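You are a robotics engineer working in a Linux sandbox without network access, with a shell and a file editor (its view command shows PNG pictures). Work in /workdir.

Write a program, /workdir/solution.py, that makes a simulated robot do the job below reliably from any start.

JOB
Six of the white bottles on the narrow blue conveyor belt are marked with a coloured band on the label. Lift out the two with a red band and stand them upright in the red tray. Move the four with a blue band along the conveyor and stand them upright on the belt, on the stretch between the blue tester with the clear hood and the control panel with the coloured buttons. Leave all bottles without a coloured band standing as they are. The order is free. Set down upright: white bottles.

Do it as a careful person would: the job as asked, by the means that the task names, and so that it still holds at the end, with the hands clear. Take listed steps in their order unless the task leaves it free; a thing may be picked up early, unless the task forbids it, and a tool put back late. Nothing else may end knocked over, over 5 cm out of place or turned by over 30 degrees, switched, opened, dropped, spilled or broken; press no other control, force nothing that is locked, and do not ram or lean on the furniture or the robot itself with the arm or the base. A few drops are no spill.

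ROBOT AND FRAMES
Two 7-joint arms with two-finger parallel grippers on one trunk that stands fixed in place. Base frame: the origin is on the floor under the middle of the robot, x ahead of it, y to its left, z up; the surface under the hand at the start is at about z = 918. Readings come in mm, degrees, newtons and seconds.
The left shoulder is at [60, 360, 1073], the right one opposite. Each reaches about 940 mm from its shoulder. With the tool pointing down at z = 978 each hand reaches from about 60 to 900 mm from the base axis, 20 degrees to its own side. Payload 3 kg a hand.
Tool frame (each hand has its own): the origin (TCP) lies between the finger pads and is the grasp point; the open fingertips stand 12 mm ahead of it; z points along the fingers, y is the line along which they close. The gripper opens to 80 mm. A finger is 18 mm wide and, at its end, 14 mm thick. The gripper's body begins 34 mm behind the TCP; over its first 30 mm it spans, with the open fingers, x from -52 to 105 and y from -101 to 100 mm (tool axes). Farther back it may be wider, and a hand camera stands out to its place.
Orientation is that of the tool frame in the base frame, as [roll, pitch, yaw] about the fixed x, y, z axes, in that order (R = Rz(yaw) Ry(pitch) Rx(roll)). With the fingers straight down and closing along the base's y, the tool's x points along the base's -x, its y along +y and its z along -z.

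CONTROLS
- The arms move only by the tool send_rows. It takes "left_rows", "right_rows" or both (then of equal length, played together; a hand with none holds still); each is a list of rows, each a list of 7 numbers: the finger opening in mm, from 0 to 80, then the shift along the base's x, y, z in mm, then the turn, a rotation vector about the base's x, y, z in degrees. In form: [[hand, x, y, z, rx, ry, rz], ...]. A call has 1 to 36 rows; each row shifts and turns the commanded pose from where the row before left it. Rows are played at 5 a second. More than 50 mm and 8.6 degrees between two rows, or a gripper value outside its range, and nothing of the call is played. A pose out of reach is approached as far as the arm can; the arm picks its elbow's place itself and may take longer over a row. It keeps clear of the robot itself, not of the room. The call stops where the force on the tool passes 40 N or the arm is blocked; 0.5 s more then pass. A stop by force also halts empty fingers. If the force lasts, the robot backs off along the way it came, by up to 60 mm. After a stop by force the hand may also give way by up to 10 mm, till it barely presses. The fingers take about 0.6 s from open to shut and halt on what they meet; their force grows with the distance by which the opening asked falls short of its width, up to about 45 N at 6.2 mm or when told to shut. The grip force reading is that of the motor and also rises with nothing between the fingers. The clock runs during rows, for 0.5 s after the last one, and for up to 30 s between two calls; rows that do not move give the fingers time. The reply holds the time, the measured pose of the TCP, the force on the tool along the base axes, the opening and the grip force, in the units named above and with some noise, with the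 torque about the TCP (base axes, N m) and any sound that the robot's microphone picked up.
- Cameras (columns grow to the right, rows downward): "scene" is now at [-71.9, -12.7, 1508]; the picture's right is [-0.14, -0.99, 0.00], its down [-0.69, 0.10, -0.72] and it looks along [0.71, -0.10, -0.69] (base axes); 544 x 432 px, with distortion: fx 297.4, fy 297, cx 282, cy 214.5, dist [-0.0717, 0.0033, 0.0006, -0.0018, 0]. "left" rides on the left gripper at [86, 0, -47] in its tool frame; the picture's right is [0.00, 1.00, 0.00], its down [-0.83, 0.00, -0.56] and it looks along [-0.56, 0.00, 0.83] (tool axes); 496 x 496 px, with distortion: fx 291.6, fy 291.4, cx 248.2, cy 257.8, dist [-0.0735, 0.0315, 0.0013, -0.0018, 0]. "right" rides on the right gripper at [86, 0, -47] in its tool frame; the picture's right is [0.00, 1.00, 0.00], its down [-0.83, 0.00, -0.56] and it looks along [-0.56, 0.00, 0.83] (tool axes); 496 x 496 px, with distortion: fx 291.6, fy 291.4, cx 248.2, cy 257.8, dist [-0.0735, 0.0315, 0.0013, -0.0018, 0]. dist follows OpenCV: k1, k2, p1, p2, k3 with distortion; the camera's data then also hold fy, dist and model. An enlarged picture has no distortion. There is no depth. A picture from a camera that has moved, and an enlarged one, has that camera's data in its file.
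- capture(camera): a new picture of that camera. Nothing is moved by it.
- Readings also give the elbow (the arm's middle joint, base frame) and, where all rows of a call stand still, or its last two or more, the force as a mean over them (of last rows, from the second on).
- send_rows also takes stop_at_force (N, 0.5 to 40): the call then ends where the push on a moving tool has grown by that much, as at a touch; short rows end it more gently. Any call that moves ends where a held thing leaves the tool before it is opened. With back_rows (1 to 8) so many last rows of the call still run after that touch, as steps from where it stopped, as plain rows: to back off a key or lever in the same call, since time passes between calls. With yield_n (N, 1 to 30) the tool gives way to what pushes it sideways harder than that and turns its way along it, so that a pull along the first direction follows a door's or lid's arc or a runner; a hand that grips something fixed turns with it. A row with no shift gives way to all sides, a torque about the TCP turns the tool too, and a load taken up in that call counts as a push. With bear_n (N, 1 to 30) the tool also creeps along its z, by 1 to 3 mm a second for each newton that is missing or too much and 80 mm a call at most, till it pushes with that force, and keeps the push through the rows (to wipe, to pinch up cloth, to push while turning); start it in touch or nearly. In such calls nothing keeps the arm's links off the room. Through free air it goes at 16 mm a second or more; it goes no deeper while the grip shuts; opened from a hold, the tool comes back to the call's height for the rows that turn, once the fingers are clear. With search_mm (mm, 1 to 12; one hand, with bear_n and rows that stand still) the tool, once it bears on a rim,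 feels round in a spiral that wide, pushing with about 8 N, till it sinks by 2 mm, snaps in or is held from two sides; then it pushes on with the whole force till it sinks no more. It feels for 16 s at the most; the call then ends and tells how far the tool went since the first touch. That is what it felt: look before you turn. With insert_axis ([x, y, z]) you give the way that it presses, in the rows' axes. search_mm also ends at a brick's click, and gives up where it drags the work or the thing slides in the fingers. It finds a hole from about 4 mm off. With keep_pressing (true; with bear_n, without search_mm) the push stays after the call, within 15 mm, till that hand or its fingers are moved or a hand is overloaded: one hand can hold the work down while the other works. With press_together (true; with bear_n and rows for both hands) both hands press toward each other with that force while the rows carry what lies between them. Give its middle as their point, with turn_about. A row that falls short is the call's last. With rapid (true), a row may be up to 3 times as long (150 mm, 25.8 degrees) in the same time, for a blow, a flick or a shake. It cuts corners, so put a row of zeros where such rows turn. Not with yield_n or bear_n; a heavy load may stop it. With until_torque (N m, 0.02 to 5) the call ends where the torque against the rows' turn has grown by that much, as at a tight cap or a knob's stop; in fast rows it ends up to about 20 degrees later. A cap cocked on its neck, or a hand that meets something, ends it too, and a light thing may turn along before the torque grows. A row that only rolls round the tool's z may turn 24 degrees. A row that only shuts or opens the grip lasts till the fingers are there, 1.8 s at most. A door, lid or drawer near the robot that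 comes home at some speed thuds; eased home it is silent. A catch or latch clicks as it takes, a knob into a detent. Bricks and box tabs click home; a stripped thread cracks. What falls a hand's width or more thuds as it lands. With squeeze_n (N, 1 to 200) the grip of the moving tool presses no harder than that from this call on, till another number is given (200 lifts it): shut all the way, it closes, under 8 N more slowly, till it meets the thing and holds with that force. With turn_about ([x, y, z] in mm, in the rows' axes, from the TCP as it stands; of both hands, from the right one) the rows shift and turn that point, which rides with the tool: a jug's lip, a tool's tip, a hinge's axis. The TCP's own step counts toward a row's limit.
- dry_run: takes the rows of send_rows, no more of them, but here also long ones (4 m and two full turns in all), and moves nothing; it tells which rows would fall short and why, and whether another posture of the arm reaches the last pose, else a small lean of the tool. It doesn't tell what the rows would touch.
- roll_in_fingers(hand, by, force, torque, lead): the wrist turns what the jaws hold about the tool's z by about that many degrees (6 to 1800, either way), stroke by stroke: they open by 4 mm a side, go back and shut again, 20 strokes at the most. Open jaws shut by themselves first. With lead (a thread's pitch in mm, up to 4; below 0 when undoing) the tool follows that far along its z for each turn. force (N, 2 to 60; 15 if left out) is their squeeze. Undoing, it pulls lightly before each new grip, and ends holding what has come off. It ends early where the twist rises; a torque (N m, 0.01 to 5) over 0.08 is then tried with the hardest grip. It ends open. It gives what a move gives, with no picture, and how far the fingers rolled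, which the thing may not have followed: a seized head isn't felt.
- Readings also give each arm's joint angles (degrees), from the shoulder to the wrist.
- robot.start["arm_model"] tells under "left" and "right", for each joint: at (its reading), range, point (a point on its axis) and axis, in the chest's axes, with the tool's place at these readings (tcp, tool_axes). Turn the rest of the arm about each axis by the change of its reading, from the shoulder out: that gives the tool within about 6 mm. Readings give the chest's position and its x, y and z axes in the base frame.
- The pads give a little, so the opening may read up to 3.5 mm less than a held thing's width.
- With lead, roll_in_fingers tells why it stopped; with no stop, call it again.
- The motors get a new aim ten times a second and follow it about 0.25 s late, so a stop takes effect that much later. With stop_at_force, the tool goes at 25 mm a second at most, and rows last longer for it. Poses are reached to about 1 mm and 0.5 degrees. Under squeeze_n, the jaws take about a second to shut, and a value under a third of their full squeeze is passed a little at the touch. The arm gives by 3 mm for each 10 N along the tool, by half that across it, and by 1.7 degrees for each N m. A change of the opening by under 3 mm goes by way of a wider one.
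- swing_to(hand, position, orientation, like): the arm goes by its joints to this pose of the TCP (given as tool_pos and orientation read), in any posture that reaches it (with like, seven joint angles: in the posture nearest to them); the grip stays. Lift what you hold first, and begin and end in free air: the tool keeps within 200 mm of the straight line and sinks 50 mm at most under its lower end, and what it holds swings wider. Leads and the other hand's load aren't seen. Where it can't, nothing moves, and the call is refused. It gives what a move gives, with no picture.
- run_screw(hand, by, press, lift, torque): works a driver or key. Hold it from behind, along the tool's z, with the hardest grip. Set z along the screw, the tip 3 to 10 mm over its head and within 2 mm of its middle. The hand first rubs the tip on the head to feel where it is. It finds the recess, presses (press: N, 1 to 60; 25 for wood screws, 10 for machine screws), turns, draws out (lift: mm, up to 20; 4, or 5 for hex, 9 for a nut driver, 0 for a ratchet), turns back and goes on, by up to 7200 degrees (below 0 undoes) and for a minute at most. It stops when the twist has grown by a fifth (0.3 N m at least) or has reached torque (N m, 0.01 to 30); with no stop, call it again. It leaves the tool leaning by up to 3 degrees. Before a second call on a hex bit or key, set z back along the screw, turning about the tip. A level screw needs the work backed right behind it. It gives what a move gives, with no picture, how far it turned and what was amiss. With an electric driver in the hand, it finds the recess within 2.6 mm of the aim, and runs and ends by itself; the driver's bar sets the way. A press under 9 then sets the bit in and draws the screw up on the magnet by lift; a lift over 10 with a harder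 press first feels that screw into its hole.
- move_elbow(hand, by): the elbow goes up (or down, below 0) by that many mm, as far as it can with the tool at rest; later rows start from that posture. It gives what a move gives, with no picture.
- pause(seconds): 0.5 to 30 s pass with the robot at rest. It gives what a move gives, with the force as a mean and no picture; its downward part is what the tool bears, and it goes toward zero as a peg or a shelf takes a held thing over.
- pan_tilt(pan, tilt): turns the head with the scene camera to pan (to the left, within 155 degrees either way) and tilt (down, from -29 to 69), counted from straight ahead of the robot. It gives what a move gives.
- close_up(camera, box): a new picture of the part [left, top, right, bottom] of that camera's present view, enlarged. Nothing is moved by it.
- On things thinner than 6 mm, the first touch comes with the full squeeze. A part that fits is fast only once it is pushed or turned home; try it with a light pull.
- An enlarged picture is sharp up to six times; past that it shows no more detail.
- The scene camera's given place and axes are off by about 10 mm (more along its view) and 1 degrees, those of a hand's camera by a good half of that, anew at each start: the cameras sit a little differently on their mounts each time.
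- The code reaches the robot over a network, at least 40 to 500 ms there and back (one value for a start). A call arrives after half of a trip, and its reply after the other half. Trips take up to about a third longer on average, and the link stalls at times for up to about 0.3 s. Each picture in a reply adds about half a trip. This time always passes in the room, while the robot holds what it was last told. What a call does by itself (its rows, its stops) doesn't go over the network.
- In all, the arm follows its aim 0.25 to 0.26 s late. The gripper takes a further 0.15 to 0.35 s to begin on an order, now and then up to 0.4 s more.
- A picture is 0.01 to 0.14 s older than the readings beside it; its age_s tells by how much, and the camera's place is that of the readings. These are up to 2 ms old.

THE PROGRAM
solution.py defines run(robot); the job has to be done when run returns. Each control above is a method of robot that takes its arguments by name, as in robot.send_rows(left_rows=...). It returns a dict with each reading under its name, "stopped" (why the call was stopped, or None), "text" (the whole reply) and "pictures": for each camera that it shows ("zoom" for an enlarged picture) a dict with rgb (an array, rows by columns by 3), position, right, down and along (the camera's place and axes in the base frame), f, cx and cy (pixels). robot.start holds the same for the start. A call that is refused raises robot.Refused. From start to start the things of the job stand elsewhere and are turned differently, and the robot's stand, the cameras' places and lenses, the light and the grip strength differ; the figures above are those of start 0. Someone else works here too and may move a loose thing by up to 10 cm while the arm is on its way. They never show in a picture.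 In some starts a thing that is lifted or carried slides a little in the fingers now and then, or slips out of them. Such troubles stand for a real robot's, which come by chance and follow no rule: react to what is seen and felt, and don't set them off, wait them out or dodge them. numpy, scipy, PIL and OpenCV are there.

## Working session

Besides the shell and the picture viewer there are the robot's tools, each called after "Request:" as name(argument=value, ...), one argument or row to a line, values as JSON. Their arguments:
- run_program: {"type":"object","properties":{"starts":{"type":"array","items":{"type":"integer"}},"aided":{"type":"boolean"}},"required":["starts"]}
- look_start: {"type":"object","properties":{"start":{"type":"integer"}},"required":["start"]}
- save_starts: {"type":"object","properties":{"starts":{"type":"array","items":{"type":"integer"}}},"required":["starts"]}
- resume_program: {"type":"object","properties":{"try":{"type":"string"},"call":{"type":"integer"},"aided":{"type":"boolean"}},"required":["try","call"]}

Start 0 reads:
clock: 0.0
left_tool_pos: [583.0, 250.5, 1153.5]
left_orientation: [180.0, 0.0, -180.0]
left_wrist_force: [0.7, 0.4, -0.2]
left_torque: [0.0, -0.02, 0.03]
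left_grip_width: 79.9
left_grip_force: 0.0
left_joint angles: [7.3, -4.9, 4.4, 112.0, 0.4, 72.9, 11.5]
left_elbow: [115.1, 346.3, 1395.5]
right_tool_pos: [531.4, -230.3, 1175.2]
right_orientation: [-180.0, 0.0, 180.0]
right_wrist_force: [-0.3, -0.5, -0.8]
right_torque: [-0.05, 0.01, 0.0]
right_grip_width: 79.8
right_grip_force: 0.0
right_joint angles: [6.9, -13.3, 7.7, 117.8, 1.8, 75.4, 13.9]
right_elbow: [69.1, -349.8, 1399.9]
chest position: [-0.1, -0.2, 1073.1]
chest axes: [[1.0, 0.0, 0.0], [0.0, 1.0, 0.0], [0.0, 0.0, 1.0]]
head pan, tilt: [-7.9, 44.0]
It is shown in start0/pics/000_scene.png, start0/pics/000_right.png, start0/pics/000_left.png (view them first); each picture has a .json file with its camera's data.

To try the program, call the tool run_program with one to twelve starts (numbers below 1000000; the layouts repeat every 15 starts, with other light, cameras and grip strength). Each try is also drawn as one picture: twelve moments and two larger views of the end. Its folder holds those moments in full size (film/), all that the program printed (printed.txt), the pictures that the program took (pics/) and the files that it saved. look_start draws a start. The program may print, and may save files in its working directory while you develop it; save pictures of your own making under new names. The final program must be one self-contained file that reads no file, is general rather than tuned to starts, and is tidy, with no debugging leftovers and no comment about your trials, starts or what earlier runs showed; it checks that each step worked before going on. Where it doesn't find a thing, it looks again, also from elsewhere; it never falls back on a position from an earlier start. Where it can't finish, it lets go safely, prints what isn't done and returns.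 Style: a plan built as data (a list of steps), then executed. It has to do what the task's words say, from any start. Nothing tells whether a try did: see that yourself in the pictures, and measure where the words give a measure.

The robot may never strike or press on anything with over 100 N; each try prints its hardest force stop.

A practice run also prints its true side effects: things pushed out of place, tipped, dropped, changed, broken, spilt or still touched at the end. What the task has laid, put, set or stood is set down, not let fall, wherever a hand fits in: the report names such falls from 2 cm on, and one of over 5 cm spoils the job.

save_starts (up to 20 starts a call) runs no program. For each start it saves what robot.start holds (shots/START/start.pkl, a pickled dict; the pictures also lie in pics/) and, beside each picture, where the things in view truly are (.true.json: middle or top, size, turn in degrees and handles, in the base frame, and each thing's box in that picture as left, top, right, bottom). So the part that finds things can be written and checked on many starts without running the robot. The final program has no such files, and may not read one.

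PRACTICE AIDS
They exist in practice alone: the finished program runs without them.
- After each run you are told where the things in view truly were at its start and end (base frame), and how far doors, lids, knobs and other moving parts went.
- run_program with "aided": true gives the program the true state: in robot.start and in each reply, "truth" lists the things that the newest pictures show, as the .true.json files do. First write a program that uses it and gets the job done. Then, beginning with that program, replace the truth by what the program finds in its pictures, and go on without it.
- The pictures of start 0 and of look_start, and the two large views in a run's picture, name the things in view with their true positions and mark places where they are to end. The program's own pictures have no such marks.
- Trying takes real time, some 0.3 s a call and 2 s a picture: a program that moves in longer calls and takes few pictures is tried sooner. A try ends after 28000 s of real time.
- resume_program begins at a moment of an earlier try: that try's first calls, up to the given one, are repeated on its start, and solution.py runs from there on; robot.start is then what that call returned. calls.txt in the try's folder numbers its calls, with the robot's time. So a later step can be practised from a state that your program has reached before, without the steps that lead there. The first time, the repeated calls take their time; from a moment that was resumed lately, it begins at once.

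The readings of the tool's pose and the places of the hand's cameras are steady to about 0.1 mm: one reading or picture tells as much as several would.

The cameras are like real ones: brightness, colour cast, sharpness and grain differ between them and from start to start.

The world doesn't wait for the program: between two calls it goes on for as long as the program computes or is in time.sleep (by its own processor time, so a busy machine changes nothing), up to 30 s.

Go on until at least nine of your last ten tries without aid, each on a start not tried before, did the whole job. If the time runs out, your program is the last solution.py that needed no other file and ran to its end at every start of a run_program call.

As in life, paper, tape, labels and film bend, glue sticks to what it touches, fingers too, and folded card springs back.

```bash
cd /workdir; ls -laR . | head -50; for f in start0/pics/*.json; do echo $f; cat $f; echo; done; nproc; free -g; python3 -c "import cv2, numpy, scipy; print(cv2.__version__, numpy.__version__, scipy.__version__)"
```

```text
.:
total 16
drwxr-xr-x  4 agent agent 4096 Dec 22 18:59 .
drwxr-xr-x 22 root  root  4096 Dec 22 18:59 ..
drwxr-xr-x  2 agent agent 4096 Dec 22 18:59 pics
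drwxr-xr-x  3 agent agent 4096 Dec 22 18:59 start0

./pics:
total 8
drwxr-xr-x 2 agent agent 4096 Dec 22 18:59 .
drwxr-xr-x 4 agent agent 4096 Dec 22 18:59 ..

./start0:
total 12
drwxr-xr-x 3 agent agent 4096 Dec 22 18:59 .
drwxr-xr-x 4 agent agent 4096 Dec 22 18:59 ..
drwxr-xr-x 2 agent agent 4096 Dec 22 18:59 pics

./start0/pics:
total 920
drwxr-xr-x 2 agent agent   4096 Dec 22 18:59 .
drwxr-xr-x 3 agent agent   4096 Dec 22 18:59 ..
-rw-r--r-- 1 agent agent    269 Jan  1  1970 000_left.json
-rw-r--r-- 1 agent agent 334459 Jan  1  1970 000_left.png
-rw-r--r-- 1 agent agent    275 Jan  1  1970 000_right.json
-rw-r--r-- 1 agent agent 264288 Jan  1  1970 000_right.png
-rw-r--r-- 1 agent agent    274 Jan  1  1970 000_scene.json
-rw-r--r-- 1 agent agent 316971 Jan  1  1970 000_scene.png
start0/pics/000_left.json
{"position": [497.7, 250.5, 1201.4], "right": [0.0006, 1.0, -0.0], "down": [0.827, -0.0005, 0.5622], "along": [0.5622, -0.0004, -0.827], "f": 291.6, "cx": 248.2, "cy": 257.8, "fy": 291.4, "dist": [-0.0735, 0.0315, 0.0013, -0.0018, 0], "model": "radial", "age_s": 0.114}
start0/pics/000_right.json
{"position": [444.9, -230.3, 1221.9], "right": [0.0006, 1.0, -0.0002], "down": [0.8271, -0.0004, 0.5621], "along": [0.5621, -0.0006, -0.8271], "f": 291.6, "cx": 248.2, "cy": 257.8, "fy": 291.4, "dist": [-0.0735, 0.0315, 0.0013, -0.0018, 0], "model": "radial", "age_s": 0.106}
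start0/pics/000_scene.json
{"position": [-71.9, -12.7, 1508.0], "right": [-0.1376, -0.9905, 0.0], "down": [-0.6884, 0.0956, -0.719], "along": [0.7121, -0.0989, -0.695], "f": 297.4, "cx": 282.0, "cy": 214.5, "fy": 297.0, "dist": [-0.0717, 0.0033, 0.0006, -0.0018, 0], "model": "radial", "age_s": 0.114}
2
               total        used        free      shared  buff/cache   available
Mem:               3           0           3           0           0           3
Swap:              0           0           0
4.12.0 2.3.5 1.16.1
```

View /workdir/start0/pics/000_scene.png

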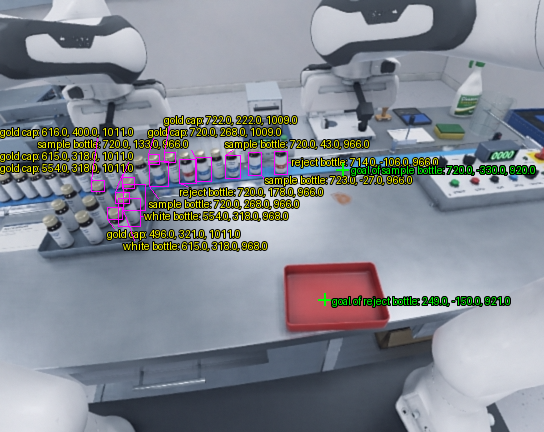

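View /workdir/start0/pics/000_left.png

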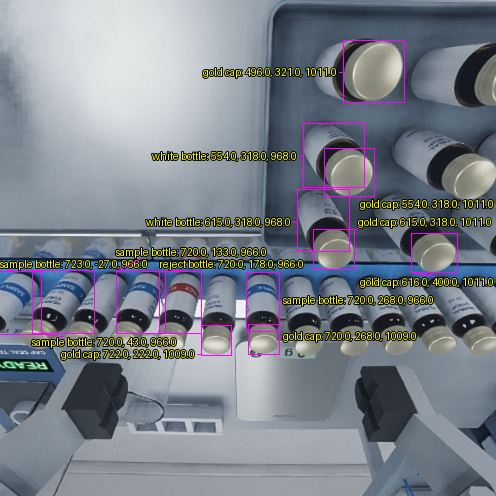

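View /workdir/start0/pics/000_right.png

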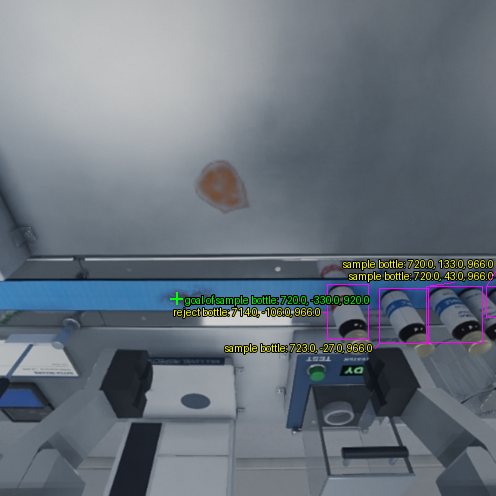

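Request:
save_starts(
  starts=[0,1,2,3,4,5,6,7,8,9,10,11,12,13,14],
)

```text
shots/0: start.pkl, pics/000_scene.true.json, pics/000_right.true.json, pics/000_left.true.json
shots/1: start.pkl, pics/000_scene.true.json, pics/000_right.true.json, pics/000_left.true.json
shots/2: start.pkl, pics/000_scene.true.json, pics/000_right.true.json, pics/000_left.true.json
shots/3: start.pkl, pics/000_scene.true.json, pics/000_right.true.json, pics/000_left.true.json
shots/4: start.pkl, pics/000_scene.true.json, pics/000_right.true.json, pics/000_left.true.json
shots/5: start.pkl, pics/000_scene.true.json, pics/000_right.true.json, pics/000_left.true.json
shots/6: start.pkl, pics/000_scene.true.json, pics/000_right.true.json, pics/000_left.true.json
shots/7: start.pkl, pics/000_scene.true.json, pics/000_right.true.json, pics/000_left.true.json
shots/8: start.pkl, pics/000_scene.true.json, pics/000_right.true.json, pics/000_left.true.json
shots/9: start.pkl, pics/000_scene.true.json, pics/000_right.true.json, pics/000_left.true.json
shots/10: start.pkl, pics/000_scene.true.json, pics/000_right.true.json, pics/000_left.true.json
shots/11: start.pkl, pics/000_scene.true.json, pics/000_right.true.json, pics/000_left.true.json
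shots/12: start.pkl, pics/000_scene.true.json, pics/000_right.true.json, pics/000_left.true.json
shots/13: start.pkl, pics/000_scene.true.json, pics/000_right.true.json, pics/000_left.true.json
shots/14: start.pkl, pics/000_scene.true.json, pics/000_right.true.json, pics/000_left.true.json
```

Request:
look_start(
  start=1,
)

```text
clock: 0.0
left_tool_pos: [651.4, 248.1, 1216.8]
left_orientation: [180.0, 0.0, -180.0]
left_wrist_force: [0.5, -0.7, -1.5]
left_torque: [-0.01, -0.02, -0.01]
left_grip_width: 80.0
left_grip_force: 0.1
left_joint angles: [6.9, 7.7, 4.2, 87.3, -0.6, 85.0, 11.1]
left_elbow: [183.0, 341.0, 1373.1]
right_tool_pos: [581.4, -206.5, 1160.9]
right_orientation: [180.0, 0.0, -180.0]
right_wrist_force: [-0.4, 0.7, -0.9]
right_torque: [-0.03, -0.02, 0.0]
right_grip_width: 79.8
right_grip_force: 0.1
right_joint angles: [11.3, -3.4, 4.9, 109.2, 0.3, 74.2, 16.2]
right_elbow: [123.5, -340.5, 1394.5]
chest position: [-0.2, -0.1, 1073.1]
chest axes: [[1.0, 0.0, 0.0], [0.0, 1.0, 0.0], [0.0, 0.0, 1.0]]
head pan, tilt: [0.6, 47.0]
pictures: runs/002_start1/pics/000_scene.png, runs/002_start1/pics/000_right.png, runs/002_start1/pics/000_left.png
```

```bash
cd /workdir; ls -R shots/0; cat shots/0/pics/000_scene.true.json; echo; python3 -c "
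import pickle
s=pickle.load(open('shots/0/start.pkl','rb'))
for k,v in s.items():
    if k=='pictures':
        for c,p in v.items(): print(c,{a:(b if a!='rgb' else b.shape) for a,b in p.items()})
    else: print(k,':',v)
"
```

```text
shots/0:
pics
start.pkl

shots/0/pics:
000_left.json
000_left.png
000_left.true.json
000_right.json
000_right.png
000_right.true.json
000_scene.json
000_scene.png
000_scene.true.json
{"time_s": 0.0, "things": [{"name": "reject bottle", "centre": [720.0, 178.0, 966.0], "size": [35.0, 35.0, 93.0], "yaw": 90.0, "tilt": 0, "foot_top_z": [920.0, 1013.0], "box": [179, 159, 196, 183]}, {"name": "red reject tray", "top": [249.0, -150.0, 921.0], "size": [188.0, 128.0], "yaw": -96.0}, {"name": "reject bottle", "centre": [714.0, -106.0, 966.0], "size": [35.0, 35.0, 93.0], "yaw": 177.0, "tilt": 0, "foot_top_z": [920.0, 1013.0], "box": [274, 151, 287, 174]}, {"name": "sample bottle", "centre": [723.0, -27.0, 966.0], "size": [35.0, 35.0, 93.0], "yaw": 120.0, "tilt": 0, "foot_top_z": [920.0, 1013.0], "box": [248, 152, 261, 175]}, {"name": "belt's infeed stretch", "top": [720.0, -330.0, 920.0], "size": [56.0, 340.0], "yaw": 0.0}, {"name": "sample bottle", "centre": [720.0, 43.0, 966.0], "size": [35.0, 35.0, 93.0], "yaw": -90.0, "tilt": 0, "foot_top_z": [920.0, 1013.0], "box": [225, 155, 240, 178]}, {"name": "sample bottle", "centre": [720.0, 133.0, 966.0], "size": [35.0, 35.0, 93.0], "yaw": 180.0, "tilt": 0, "foot_top_z": [920.0, 1013.0], "box": [195, 157, 211, 181]}, {"name": "sample bottle", "centre": [720.0, 268.0, 966.0], "size": [35.0, 35.0, 93.0], "yaw": 0.0, "tilt": 0, "foot_top_z": [920.0, 1013.0], "box": [149, 161, 168, 186]}, {"name": "gold cap", "centre": [554.0, 318.0, 1011.0], "size": [28.0, 28.0, 15.0], "yaw": -96.0, "tilt": 0, "foot_top_z":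 [1003.0, 1018.0], "box": [115, 192, 129, 203]}, {"name": "gold cap", "centre": [615.0, 318.0, 1011.0], "size": [28.0, 28.0, 15.0], "yaw": -113.0, "tilt": 0, "foot_top_z": [1003.0, 1018.0], "box": [122, 177, 134, 188]}, {"name": "gold cap", "centre": [496.0, 321.0, 1011.0], "size": [28.0, 28.0, 15.0], "yaw": -89.0, "tilt": 0, "foot_top_z": [1003.0, 1018.0], "box": [107, 207, 122, 219]}, {"name": "gold cap", "centre": [720.0, 268.0, 1009.0], "size": [28.0, 28.0, 15.0], "yaw": 0.0, "tilt": 0, "foot_top_z": [1001.0, 1016.0], "box": [148, 154, 159, 164]}, {"name": "gold cap", "centre": [722.0, 222.0, 1009.0], "size": [28.0, 28.0, 15.0], "yaw": -63.0, "tilt": 0, "foot_top_z": [1001.0, 1016.0], "box": [164, 152, 175, 162]}, {"name": "white bottle", "centre": [554.0, 318.0, 968.0], "size": [35.0, 35.0, 93.0], "yaw": -96.0, "tilt": 0, "foot_top_z": [922.0, 1015.0], "box": [118, 198, 140, 226]}, {"name": "white bottle", "centre": [615.0, 318.0, 968.0], "size": [35.0, 35.0, 93.0], "yaw": -113.0, "tilt": 0, "foot_top_z": [922.0, 1015.0], "box": [123, 184, 145, 210]}, {"name": "gold cap", "centre": [616.0, 400.0, 1011.0], "size": [28.0, 28.0, 15.0], "yaw": -90.0, "tilt": 0, "foot_top_z": [1003.0, 1018.0], "box": [91, 180, 104, 191]}]}
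stopped : None
text : clock: 0.0
left_tool_pos: [583.0, 250.5, 1153.5]
left_orientation: [180.0, 0.0, -180.0]
left_wrist_force: [0.7, 0.4, -0.2]
left_torque: [0.0, -0.02, 0.03]
left_grip_width: 79.9
left_grip_force: 0.0
left_joint angles: [7.3, -4.9, 4.4, 112.0, 0.4, 72.9, 11.5]
left_elbow: [115.1, 346.3, 1395.5]
right_tool_pos: [531.4, -230.3, 1175.2]
right_orientation: [-180.0, 0.0, 180.0]
right_wrist_force: [-0.3, -0.5, -0.8]
right_torque: [-0.05, 0.01, 0.0]
right_grip_width: 79.8
right_grip_force: 0.0
right_joint angles: [6.9, -13.3, 7.7, 117.8, 1.8, 75.4, 13.9]
right_elbow: [69.1, -349.8, 1399.9]
chest position: [-0.1, -0.2, 1073.1]
chest axes: [[1.0, 0.0, 0.0], [0.0, 1.0, 0.0], [0.0, 0.0, 1.0]]
head pan, tilt: [-7.9, 44.0]
clock : 0.0
left_tool_pos : [583.0, 250.5, 1153.5]
left_orientation : [180.0, 0.0, -180.0]
left_wrist_force : [0.7, 0.4, -0.2]
left_torque : [0.0, -0.02, 0.03]
left_grip_width : 79.9
left_grip_force : 0.0
left_joint angles : [7.3, -4.9, 4.4, 112.0, 0.4, 72.9, 11.5]
left_elbow : [115.1, 346.3, 1395.5]
right_tool_pos : [531.4, -230.3, 1175.2]
right_orientation : [-180.0, 0.0, 180.0]
right_wrist_force : [-0.3, -0.5, -0.8]
right_torque : [-0.05, 0.01, 0.0]
right_grip_width : 79.8
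right_grip_force : 0.0
right_joint angles : [6.9, -13.3, 7.7, 117.8, 1.8, 75.4, 13.9]
right_elbow : [69.1, -349.8, 1399.9]
chest position : [-0.1, -0.2, 1073.1]
chest axes : [[1.0, 0.0, 0.0], [0.0, 1.0, 0.0], [0.0, 0.0, 1.0]]
head pan, tilt : [-7.9, 44.0]
scene {'position': array([ -71.9,  -12.7, 1508. ]), 'right': array([-0.1376, -0.9905,  0.    ]), 'down': array([-0.6884,  0.0956, -0.719 ]), 'along': array([ 0.7121, -0.0989, -0.695 ]), 'f': 297.4, 'cx': 282.0, 'cy': 214.5, 'fy': 297.0, 'dist': array([-0.0717,  0.0033,  0.0006, -0.0018,  0.    ]), 'model': 'radial', 'age_s': 0.114, 'rgb': (432, 544, 3)}
right {'position': array([ 444.9, -230.3, 1221.9]), 'right': array([ 6.e-04,  1.e+00, -2.e-04]), 'down': array([ 8.271e-01, -4.000e-04,  5.621e-01]), 'along': array([ 5.621e-01, -6.000e-04, -8.271e-01]), 'f': 291.6, 'cx': 248.2, 'cy': 257.8, 'fy': 291.4, 'dist': array([-0.0735,  0.0315,  0.0013, -0.0018,  0.    ]), 'model': 'radial', 'age_s': 0.106, 'rgb': (496, 496, 3)}
left {'position': array([ 497.7,  250.5, 1201.4]), 'right': array([ 6.e-04,  1.e+00, -0.e+00]), 'down': array([ 8.270e-01, -5.000e-04,  5.622e-01]), 'along': array([ 5.622e-01, -4.000e-04, -8.270e-01]), 'f': 291.6, 'cx': 248.2, 'cy': 257.8, 'fy': 291.4, 'dist': array([-0.0735,  0.0315,  0.0013, -0.0018,  0.    ]), 'model': 'radial', 'age_s': 0.114, 'rgb': (496, 496, 3)}
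arm_model : {'left': {'at': [7.27, -4.92, 4.38, 112.05, 0.39, 72.86, 11.53], 'range': [[-164.0, 164.0], [-99.0, 99.0], [-164.0, 164.0], [6.0, 174.0], [-164.0, 164.0], [-33.0, 179.0], [-209.0, 119.0]], 'point': [[60.0, 360.0, 0.0], [60.0, 360.0, 0.0], [33.1, 363.4, 314.8], [113.6, 346.8, 321.9], [496.9, 268.1, 287.5], [496.9, 268.1, 287.5], [583.1, 250.5, 180.5]], 'axis': [[0.0, 0.0, -1.0], [0.1266, 0.992, 0.0], [0.0851, -0.0109, -0.9963], [0.2018, 0.9794, 0.0066], [-0.9363, 0.1909, 0.2947], [0.1998, 0.9798, 0.0], [0.0, 0.0, 1.0]], 'slides': [False, False, False, False, False, False, False], 'tcp': [583.1, 250.5, 80.5], 'tool_axes': [[-1.0, -0.0001, 0.0], [-0.0001, 1.0, 0.0], [0.0, 0.0, -1.0]]}, 'right': {'at': [6.9, -13.28, 7.67, 117.81, 1.81, 75.36, 13.91], 'range': [[-164.0, 164.0], [-99.0, 99.0], [-164.0, 164.0], [6.0, 174.0], [-164.0, 164.0], [-33.0, 179.0], [-209.0, 119.0]], 'point': [[60.0, -360.0, 0.0], [60.0, -360.0, 0.0], [-12.1, -368.7, 307.5], [65.6, -348.2, 326.3], [445.8, -251.3, 309.1], [445.8, -251.3, 309.1], [531.3, -230.2, 202.1]], 'axis': [[0.0, 0.0, 1.0], [-0.1202, 0.9928, 0.0], [-0.2281, -0.0276, 0.9733], [-0.2481, 0.9682, -0.0307], [0.9392, 0.2327, -0.2527], [-0.2405, 0.9707, -0.0001], [0.0001, 0.0, -1.0]], 'slides': [False, False, False, False, False, False, False], 'tcp': [531.3, -230.2, 102.1], 'tool_axes': [[-1.0, -0.0001, -0.0001], [-0.0001, 1.0, 0.0], [0.0001, 0.0, -1.0]]}}
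```

```bash
cd /workdir; mkdir -p dev; python3 -c "
import pickle, numpy as np
from PIL import Image
ims=[pickle.load(open(f'shots/{i}/start.pkl','rb'))['pictures']['scene']['rgb'] for i in range(15)]
ims.append(np.zeros_like(ims[0]))
for k in range(4):
    g=ims[4*k:4*k+4]
    Image.fromarray(np.vstack([np.hstack(g[:2]),np.hstack(g[2:])])).resize((1632,1296),Image.LANCZOS).save(f'dev/m{k}.png')
"
```

```text
(no output)
```

View /workdir/dev/m0.png

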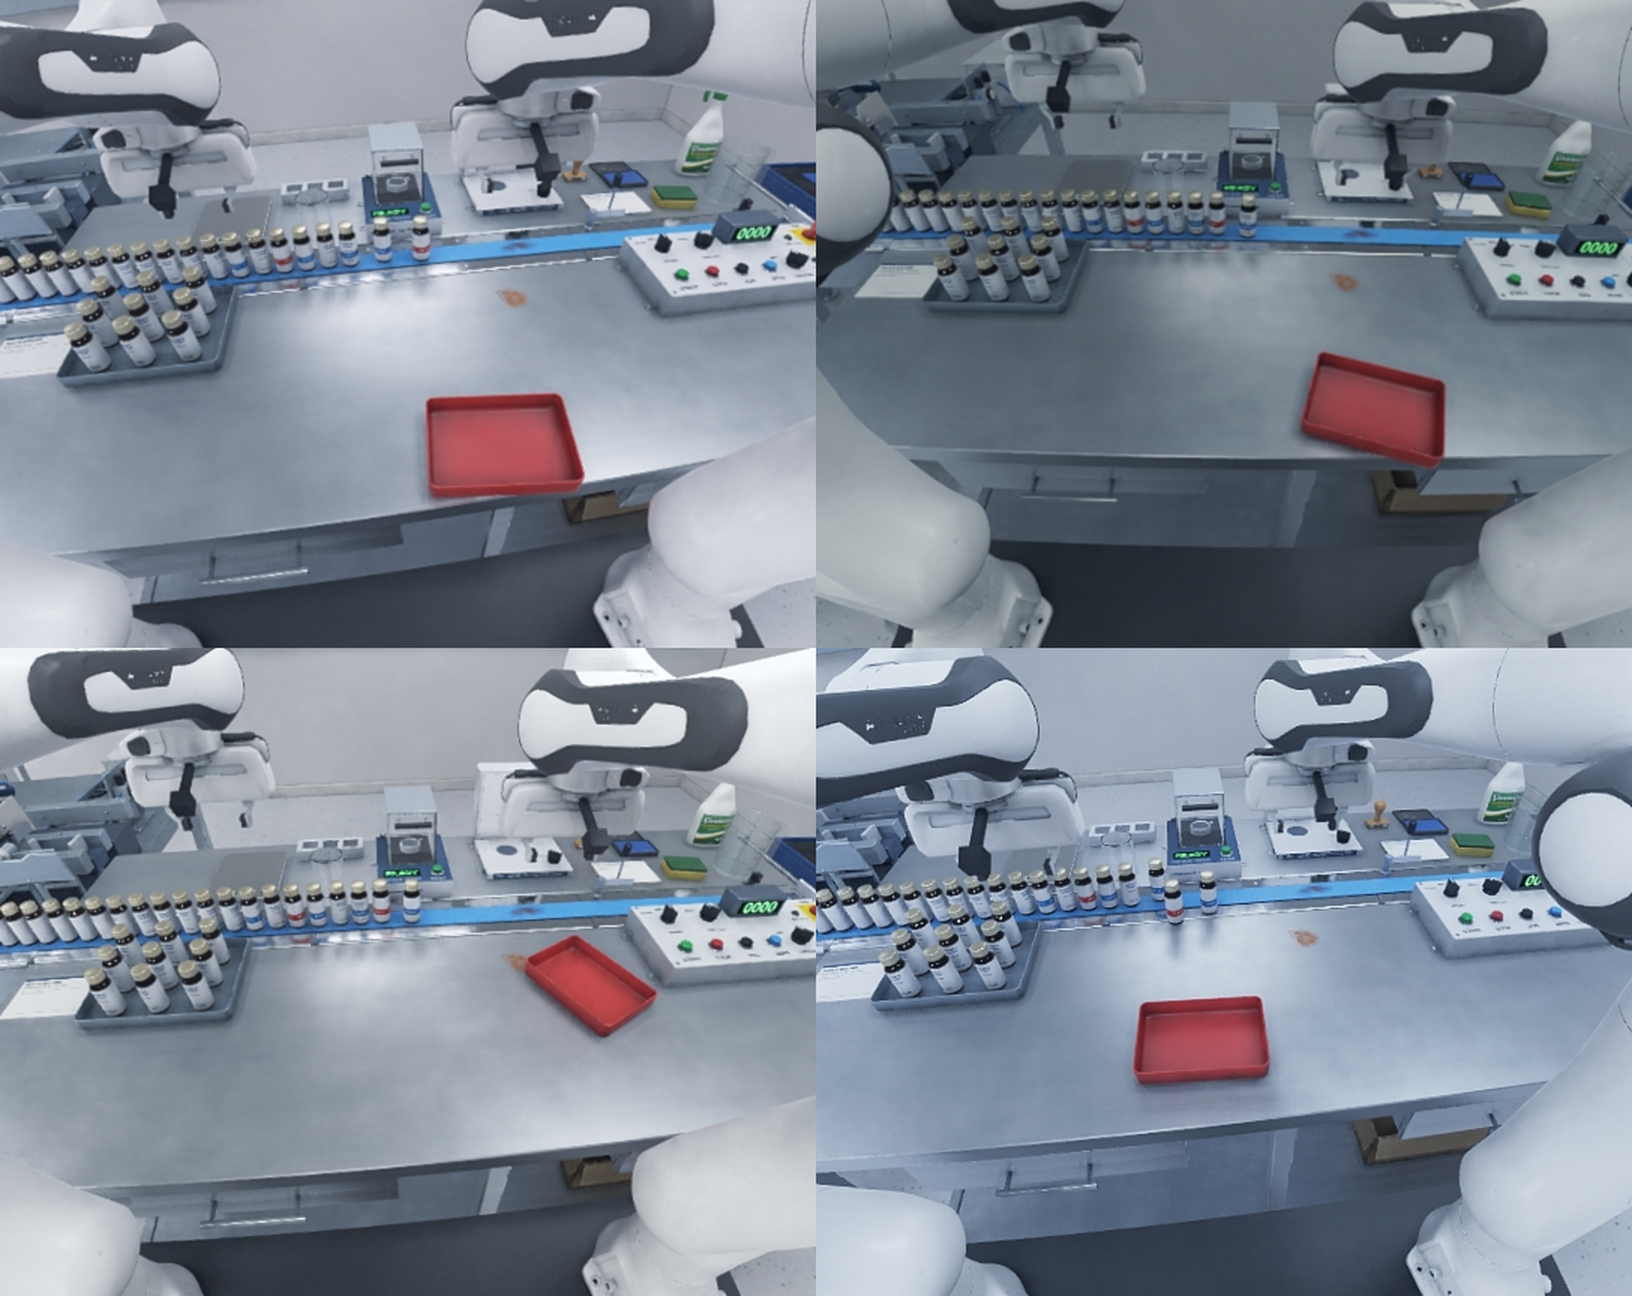

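View /workdir/dev/m1.png

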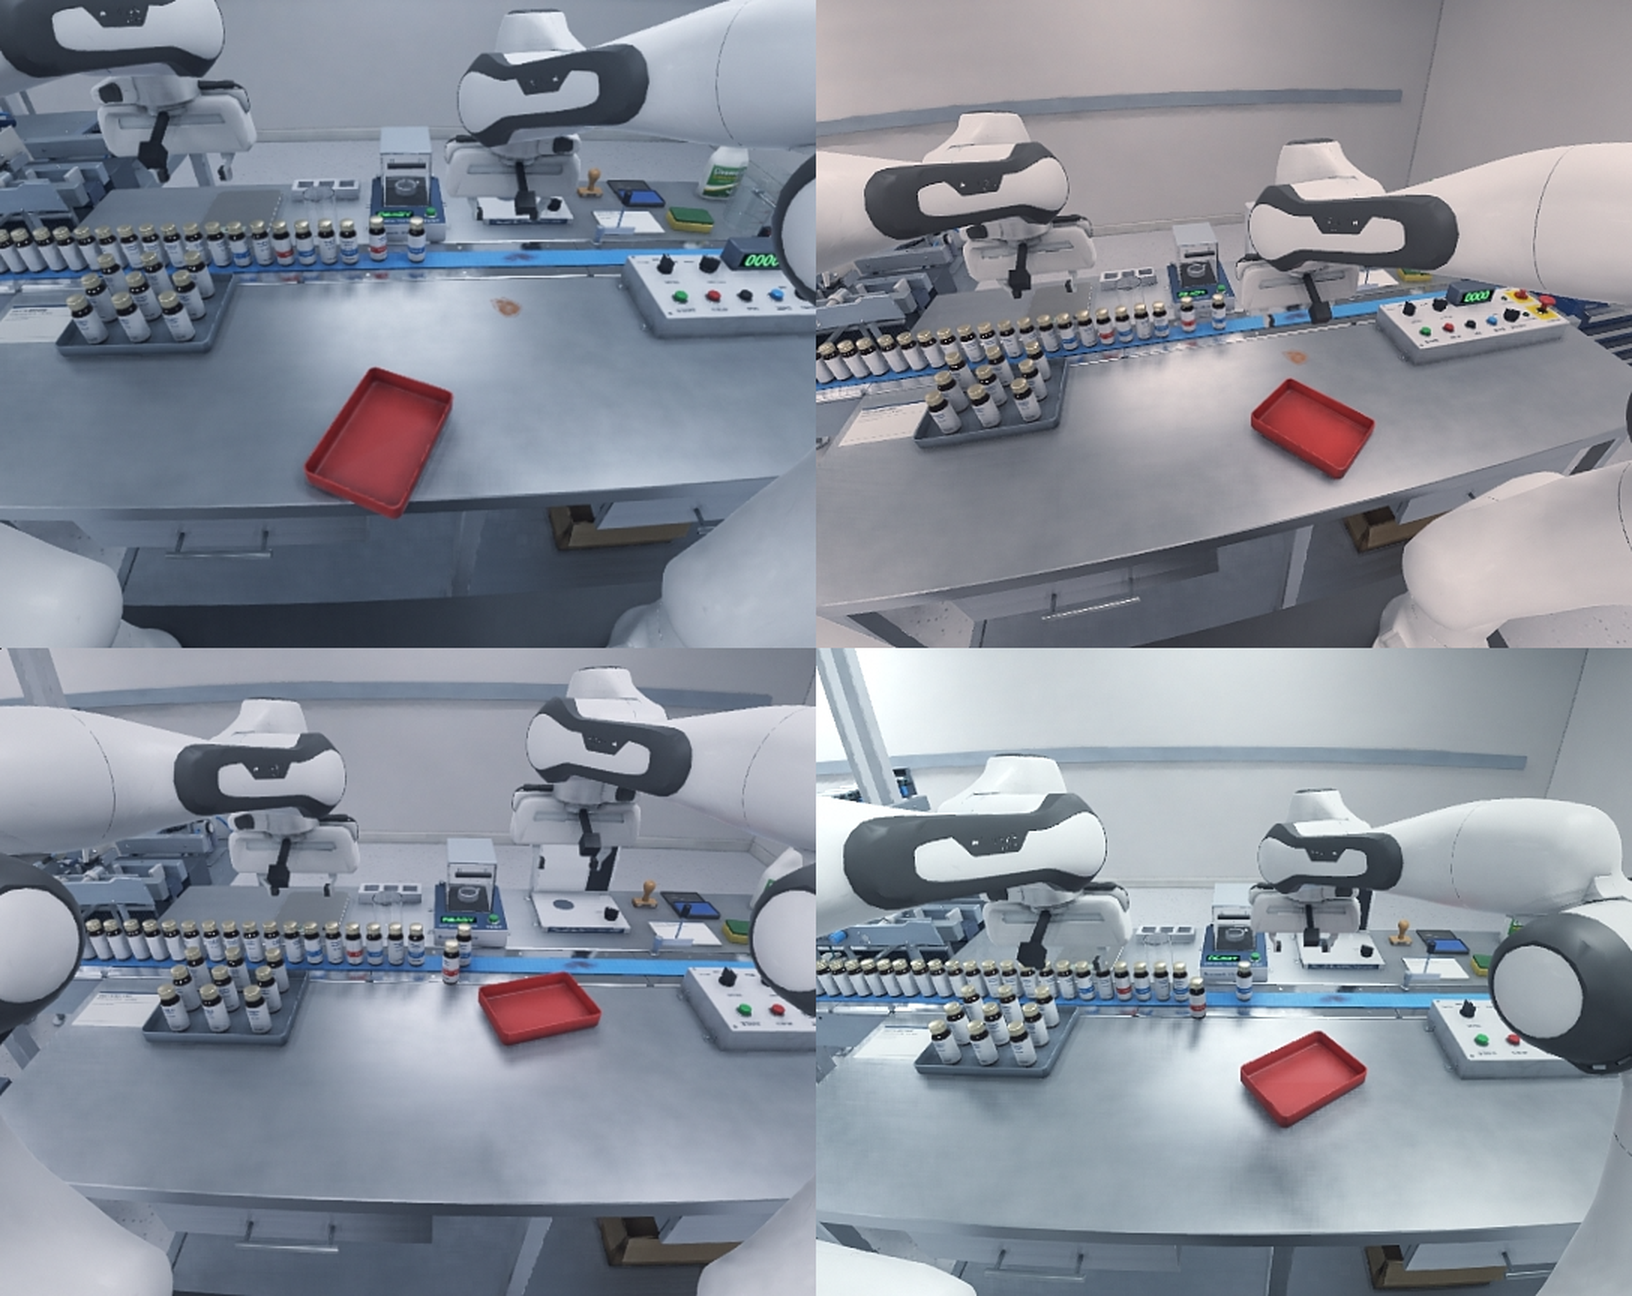

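```bash
cd /workdir; python3 -c "
import json,pickle
for i in range(15):
    seen={}
    for c in ['scene','left','right']:
        for t in json.load(open(f'shots/{i}/pics/000_{c}.true.json'))['things']:
            p=t.get('centre',t.get('top'))
            seen[(t['name'],tuple(p))]=t
    s=pickle.load(open(f'shots/{i}/start.pkl','rb'))
    print(i, s['left_tool_pos'], s['right_tool_pos'], s['chest position'], s['text'].splitlines()[-1])
    for (n,p),t in sorted(seen.items(), key=lambda k:(k[0][0][:3] in('gol','whi'),k[0][1][1])):
        if n in ('gold cap','white bottle'): continue
        print('    ',n,p,t['size'] if 'bottle' not in n else '',t['yaw'])
    print('     others', sorted({(p[0],p[1]) for (n,p) in seen if n in ('gold cap','white bottle')}, key=lambda p:p[1]))
"
```

```text
0 [583.0, 250.5, 1153.5] [531.4, -230.3, 1175.2] [-0.1, -0.2, 1073.1] head pan, tilt: [-7.9, 44.0]
     belt's infeed stretch (720.0, -330.0, 920.0) [56.0, 340.0] 0.0
     red reject tray (249.0, -150.0, 921.0) [188.0, 128.0] -96.0
     reject bottle (714.0, -106.0, 966.0)  177.0
     sample bottle (723.0, -27.0, 966.0)  120.0
     sample bottle (720.0, 43.0, 966.0)  -90.0
     sample bottle (720.0, 133.0, 966.0)  180.0
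     reject bottle (720.0, 178.0, 966.0)  90.0
     sample bottle (720.0, 268.0, 966.0)  0.0
     others [(722.0, 222.0), (720.0, 268.0), (554.0, 318.0), (615.0, 318.0), (496.0, 321.0), (616.0, 400.0)]
1 [651.4, 248.1, 1216.8] [581.4, -206.5, 1160.9] [-0.2, -0.1, 1073.1] head pan, tilt: [0.6, 47.0]
     belt's infeed stretch (770.0, -280.0, 920.0) [56.0, 340.0] 0.0
     red reject tray (305.0, -207.0, 921.0) [188.0, 128.0] -107.0
     sample bottle (762.0, -19.0, 966.0)  -100.0
     reject bottle (770.0, 48.0, 966.0)  0.0
     sample bottle (770.0, 93.0, 966.0)  -90.0
     sample bottle (770.0, 183.0, 966.0)  180.0
     reject bottle (770.0, 228.0, 966.0)  90.0
     sample bottle (770.0, 318.0, 966.0)  0.0
     others [(772.0, 137.0), (770.0, 183.0), (770.0, 228.0), (772.0, 272.0), (770.0, 318.0), (665.0, 368.0), (604.0, 368.0), (546.0, 371.0)]
2 [611.2, 243.4, 1211.6] [514.6, -280.3, 1179.2] [-0.0, 0.1, 1073.0] head pan, tilt: [-5.9, 43.2]
     red reject tray (474.0, -369.0, 921.0) [188.0, 128.0] -152.0
     belt's infeed stretch (720.0, -330.0, 920.0) [56.0, 340.0] 0.0
     sample bottle (714.0, -66.0, 966.0)  7.0
     reject bottle (720.0, -2.0, 966.0)  0.0
     sample bottle (720.0, 43.0, 966.0)  -90.0
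     sample bottle (720.0, 133.0, 966.0)  180.0
     reject bottle (720.0, 178.0, 966.0)  90.0
     sample bottle (720.0, 268.0, 966.0)  0.0
     others [(720.0, 178.0), (722.0, 222.0), (720.0, 268.0), (722.0, 312.0), (554.0, 318.0), (615.0, 318.0), (496.0, 321.0), (616.0, 400.0)]
3 [474.2, 230.1, 1199.2] [616.6, -196.2, 1161.8] [-0.0, 0.0, 1072.9] head pan, tilt: [-5.9, 43.7]
     belt's infeed stretch (770.0, -280.0, 920.0) [56.0, 340.0] 0.0
     sample bottle (723.0, -30.0, 964.0)  179.0
     red reject tray (369.0, 6.0, 921.0) [188.0, 128.0] 87.0
     reject bottle (699.0, 42.0, 964.0)  -180.0
     sample bottle (783.0, 75.0, 966.0)  -2.0
     sample bottle (770.0, 183.0, 966.0)  180.0
     reject bottle (770.0, 228.0, 966.0)  90.0
     sample bottle (770.0, 318.0, 966.0)  0.0
     others [(723.0, -30.0), (699.0, 42.0), (665.0, 368.0), (604.0, 368.0), (546.0, 371.0), (547.0, 451.0)]
4 [598.4, 287.2, 1205.1] [604.4, -185.1, 1125.2] [0.1, 0.1, 1072.9] head pan, tilt: [-3.9, 42.3]
     belt's infeed stretch (770.0, -280.0, 920.0) [56.0, 340.0] 0.0
     sample bottle (772.0, -47.0, 966.0)  138.0
     red reject tray (320.0, 17.0, 921.0) [188.0, 128.0] 154.0
     reject bottle (779.0, 34.0, 966.0)  -38.0
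     sample bottle (770.0, 93.0, 966.0)  -90.0
     sample bottle (770.0, 183.0, 966.0)  180.0
     reject bottle (770.0, 228.0, 966.0)  90.0
     sample bottle (770.0, 318.0, 966.0)  0.0
     others [(772.0, -47.0), (665.0, 368.0), (604.0, 368.0), (546.0, 371.0), (666.0, 450.0), (547.0, 451.0), (605.0, 452.0)]
5 [585.7, 185.3, 1189.7] [456.0, -236.6, 1149.2] [-0.1, -0.2, 1073.0] head pan, tilt: [-12.5, 34.5]
     belt's infeed stretch (770.0, -380.0, 920.0) [56.0, 340.0] 0.0
     red reject tray (392.0, -265.0, 921.0) [188.0, 128.0] 38.0
     red reject tray (392.0, -265.0, 935.0) [200.0, 140.0, 35.0] 38.0
     sample bottle (771.0, -156.0, 966.0)  -147.0
     reject bottle (777.0, -77.0, 966.0)  -21.0
     sample bottle (770.0, -7.0, 966.0)  -90.0
     sample bottle (770.0, 83.0, 966.0)  180.0
     reject bottle (770.0, 128.0, 966.0)  90.0
     sample bottle (770.0, 218.0, 966.0)  0.0
     others [(665.0, 268.0), (604.0, 268.0), (546.0, 271.0), (547.0, 351.0), (605.0, 352.0)]
6 [622.9, 227.8, 1174.6] [663.2, -217.6, 1211.6] [0.0, -0.1, 1073.0] head pan, tilt: [1.6, 36.6]
     belt's infeed stretch (770.0, -330.0, 920.0) [56.0, 340.0] 0.0
     red reject tray (610.0, -197.0, 921.0) [188.0, 128.0] -73.0
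     sample bottle (771.0, -59.0, 966.0)  -104.0
     reject bottle (711.0, -31.0, 964.0)  -135.0
     sample bottle (770.0, 43.0, 966.0)  -90.0
     sample bottle (770.0, 133.0, 966.0)  180.0
     reject bottle (770.0, 178.0, 966.0)  90.0
     sample bottle (770.0, 268.0, 966.0)  0.0
     others [(770.0, 178.0), (772.0, 222.0), (770.0, 268.0), (665.0, 318.0), (604.0, 318.0), (546.0, 321.0)]
7 [484.3, 260.2, 1193.0] [664.7, -114.4, 1124.7] [-0.1, -0.1, 1073.0] head pan, tilt: [0.2, 32.0]
     belt's infeed stretch (770.0, -230.0, 920.0) [56.0, 340.0] 0.0
     red reject tray (509.0, -115.0, 921.0) [188.0, 128.0] 124.0
     red reject tray (509.0, -115.0, 935.0) [200.0, 140.0, 35.0] 124.0Traceback (most recent call last):
  File "<string>", line 13, in <module>
    print('    ',n,p,t['size'] if 'bottle' not in n else '',t['yaw'])
                     ~^^^^^^^^
KeyError: 'size'
```

```bash
cd /workdir; python3 -c "
import json,pickle
for i in range(7,15):
    seen={}
    for c in ['scene','left','right']:
        for t in json.load(open(f'shots/{i}/pics/000_{c}.true.json'))['things']:
            p=t.get('centre',t.get('top'))
            if p is None: print('   ??',t); continue
            seen[(t['name'],tuple(p))]=t
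    s=pickle.load(open(f'shots/{i}/start.pkl','rb'))
    print(i, s['left_tool_pos'], s['right_tool_pos'], s['chest position'], s['text'].splitlines()[-1])
    for (n,p),t in sorted(seen.items(), key=lambda k:(k[0][0][:3] in('gol','whi'),k[0][1][1])):
        if n in ('gold cap','white bottle'): continue
        if 'size' not in t: print('  ?',t); continue
        print('    ',n,p,t['size'] if 'bottle' not in n else '',t['yaw'])
    print('     others', sorted({(p[0],p[1]) for (n,p) in seen if n in ('gold cap','white bottle')}, key=lambda p:p[1]))
"
```

```text
7 [484.3, 260.2, 1193.0] [664.7, -114.4, 1124.7] [-0.1, -0.1, 1073.0] head pan, tilt: [0.2, 32.0]
     belt's infeed stretch (770.0, -230.0, 920.0) [56.0, 340.0] 0.0
     red reject tray (509.0, -115.0, 921.0) [188.0, 128.0] 124.0
     red reject tray (509.0, -115.0, 935.0) [200.0, 140.0, 35.0] 124.0
  ? {'name': 'test button', 'centre': [875.0, -33.0, 977.0], 'handles': [[875.0, -33.0, 982.0]], 'moves': 'slides', 'axis': [0.0, 0.0, -1.0], 'now': -0.0, 'shut_open': [0.0, 4.0], 'box': [311, 365, 330, 384]}
     sample bottle (775.0, -5.0, 966.0)  57.0
     reject bottle (709.0, 98.0, 964.0)  60.0
     sample bottle (770.0, 143.0, 966.0)  -90.0
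     sample bottle (770.0, 233.0, 966.0)  180.0
     reject bottle (770.0, 278.0, 966.0)  90.0
     sample bottle (770.0, 368.0, 966.0)  0.0
     others [(775.0, -5.0), (709.0, 98.0), (665.0, 418.0), (604.0, 418.0), (546.0, 421.0)]
8 [524.6, 301.8, 1153.5] [475.9, -95.1, 1222.3] [-0.1, -0.0, 1073.2] head pan, tilt: [0.1, 38.3]
     belt's infeed stretch (770.0, -230.0, 920.0) [56.0, 340.0] 0.0
     reject bottle (709.0, 29.0, 964.0)  97.0
     red reject tray (437.0, 98.0, 921.0) [188.0, 128.0] -13.0
     sample bottle (831.0, 125.0, 964.0)  111.0
     sample bottle (770.0, 143.0, 966.0)  -90.0
     sample bottle (770.0, 233.0, 966.0)  180.0
     reject bottle (770.0, 278.0, 966.0)  90.0
     sample bottle (770.0, 368.0, 966.0)  0.0
     others [(665.0, 418.0), (604.0, 418.0), (546.0, 421.0), (547.0, 501.0), (605.0, 502.0)]
9 [483.1, 236.6, 1205.0] [539.4, -228.7, 1147.1] [-0.1, -0.1, 1073.1] head pan, tilt: [-4.7, 39.8]
     belt's infeed stretch (770.0, -280.0, 920.0) [56.0, 340.0] 0.0
     red reject tray (443.0, -228.0, 921.0) [188.0, 128.0] 54.0
     red reject tray (443.0, -228.0, 935.0) [200.0, 140.0, 35.0] 54.0
     sample bottle (819.0, -12.0, 964.0)  -175.0
     reject bottle (713.0, 62.0, 964.0)  -20.0
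     sample bottle (770.0, 93.0, 966.0)  -90.0
     sample bottle (770.0, 183.0, 966.0)  180.0
     reject bottle (770.0, 228.0, 966.0)  90.0
     sample bottle (770.0, 318.0, 966.0)  0.0
     others [(665.0, 368.0), (604.0, 368.0), (546.0, 371.0), (547.0, 451.0), (605.0, 452.0)]
10 [454.0, 278.7, 1156.5] [527.8, -159.3, 1217.1] [-0.1, 0.1, 1073.0] head pan, tilt: [1.1, 47.4]
     belt's infeed stretch (820.0, -280.0, 920.0) [56.0, 340.0] 0.0
     red reject tray (550.0, -183.0, 921.0) [188.0, 128.0] 25.0
     red reject tray (550.0, -183.0, 935.0) [200.0, 140.0, 35.0] 25.0
     sample bottle (820.0, -52.0, 966.0)  -39.0
     reject bottle (773.0, 59.0, 964.0)  82.0
     sample bottle (820.0, 93.0, 966.0)  -90.0
     sample bottle (820.0, 183.0, 966.0)  180.0
     reject bottle (820.0, 228.0, 966.0)  90.0
     sample bottle (820.0, 318.0, 966.0)  0.0
     others [(654.0, 368.0), (596.0, 371.0), (597.0, 451.0), (655.0, 452.0)]
11 [486.7, 286.4, 1176.3] [611.0, -258.7, 1156.5] [-0.0, 0.2, 1072.9] head pan, tilt: [-1.5, 47.4]
     belt's infeed stretch (770.0, -280.0, 920.0) [56.0, 340.0] 0.0
     red reject tray (471.0, -73.0, 921.0) [188.0, 128.0] 96.0
     sample bottle (780.0, -34.0, 966.0)  28.0
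     reject bottle (770.0, 48.0, 966.0)  0.0
     sample bottle (770.0, 93.0, 966.0)  -90.0
     sample bottle (770.0, 183.0, 966.0)  180.0
     reject bottle (770.0, 228.0, 966.0)  90.0
     sample bottle (770.0, 318.0, 966.0)  0.0
     others [(665.0, 368.0), (604.0, 368.0), (546.0, 371.0), (547.0, 451.0), (605.0, 452.0)]
12 [611.9, 313.1, 1207.9] [488.8, -196.6, 1214.4] [0.1, -0.0, 1073.0] head pan, tilt: [-6.9, 36.0]
     belt's infeed stretch (770.0, -280.0, 920.0) [56.0, 340.0] 0.0
     red reject tray (412.0, -238.0, 921.0) [188.0, 128.0] -134.0
     sample bottle (711.0, 34.0, 964.0)  -62.0
     reject bottle (770.0, 48.0, 966.0)  0.0
     sample bottle (770.0, 93.0, 966.0)  -90.0
     sample bottle (770.0, 183.0, 966.0)  180.0
     reject bottle (770.0, 228.0, 966.0)  90.0
     sample bottle (770.0, 318.0, 966.0)  0.0
     others [(770.0, 318.0), (665.0, 368.0), (604.0, 368.0), (546.0, 371.0), (666.0, 450.0), (547.0, 451.0), (605.0, 452.0)]
13 [557.3, 364.9, 1217.0] [549.1, -224.9, 1178.1] [-0.1, 0.0, 1072.9] head pan, tilt: [-5.8, 50.9]
     belt's infeed stretch (770.0, -280.0, 920.0) [56.0, 340.0] 0.0
     reject bottle (764.0, -6.0, 966.0)  131.0
     sample bottle (700.0, 37.0, 964.0)  -80.0
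     sample bottle (781.0, 68.0, 966.0)  -110.0
     red reject tray (362.0, 76.0, 921.0) [188.0, 128.0] 159.0
     sample bottle (770.0, 183.0, 966.0)  180.0
     reject bottle (770.0, 228.0, 966.0)  90.0
     sample bottle (770.0, 318.0, 966.0)  0.0
     others [(665.0, 368.0), (604.0, 368.0), (546.0, 371.0), (666.0, 450.0), (547.0, 451.0), (605.0, 452.0)]
14 [448.0, 265.1, 1229.8] [518.8, -138.4, 1125.8] [-0.0, 0.1, 1072.8] head pan, tilt: [4.4, 39.2]
     belt's infeed stretch (770.0, -280.0, 920.0) [56.0, 340.0] 0.0
     sample bottle (712.0, -22.0, 964.0)  126.0
     red reject tray (396.0, -17.0, 921.0) [188.0, 128.0] -29.0
     red reject tray (396.0, -17.0, 935.0) [200.0, 140.0, 35.0] -29.0
     reject bottle (770.0, 48.0, 966.0)  0.0
     sample bottle (770.0, 93.0, 966.0)  -90.0
     sample bottle (770.0, 183.0, 966.0)  180.0
     reject bottle (770.0, 228.0, 966.0)  90.0
     sample bottle (770.0, 318.0, 966.0)  0.0
     others [(712.0, -22.0), (665.0, 368.0), (604.0, 368.0), (546.0, 371.0), (547.0, 451.0), (605.0, 452.0)]
```

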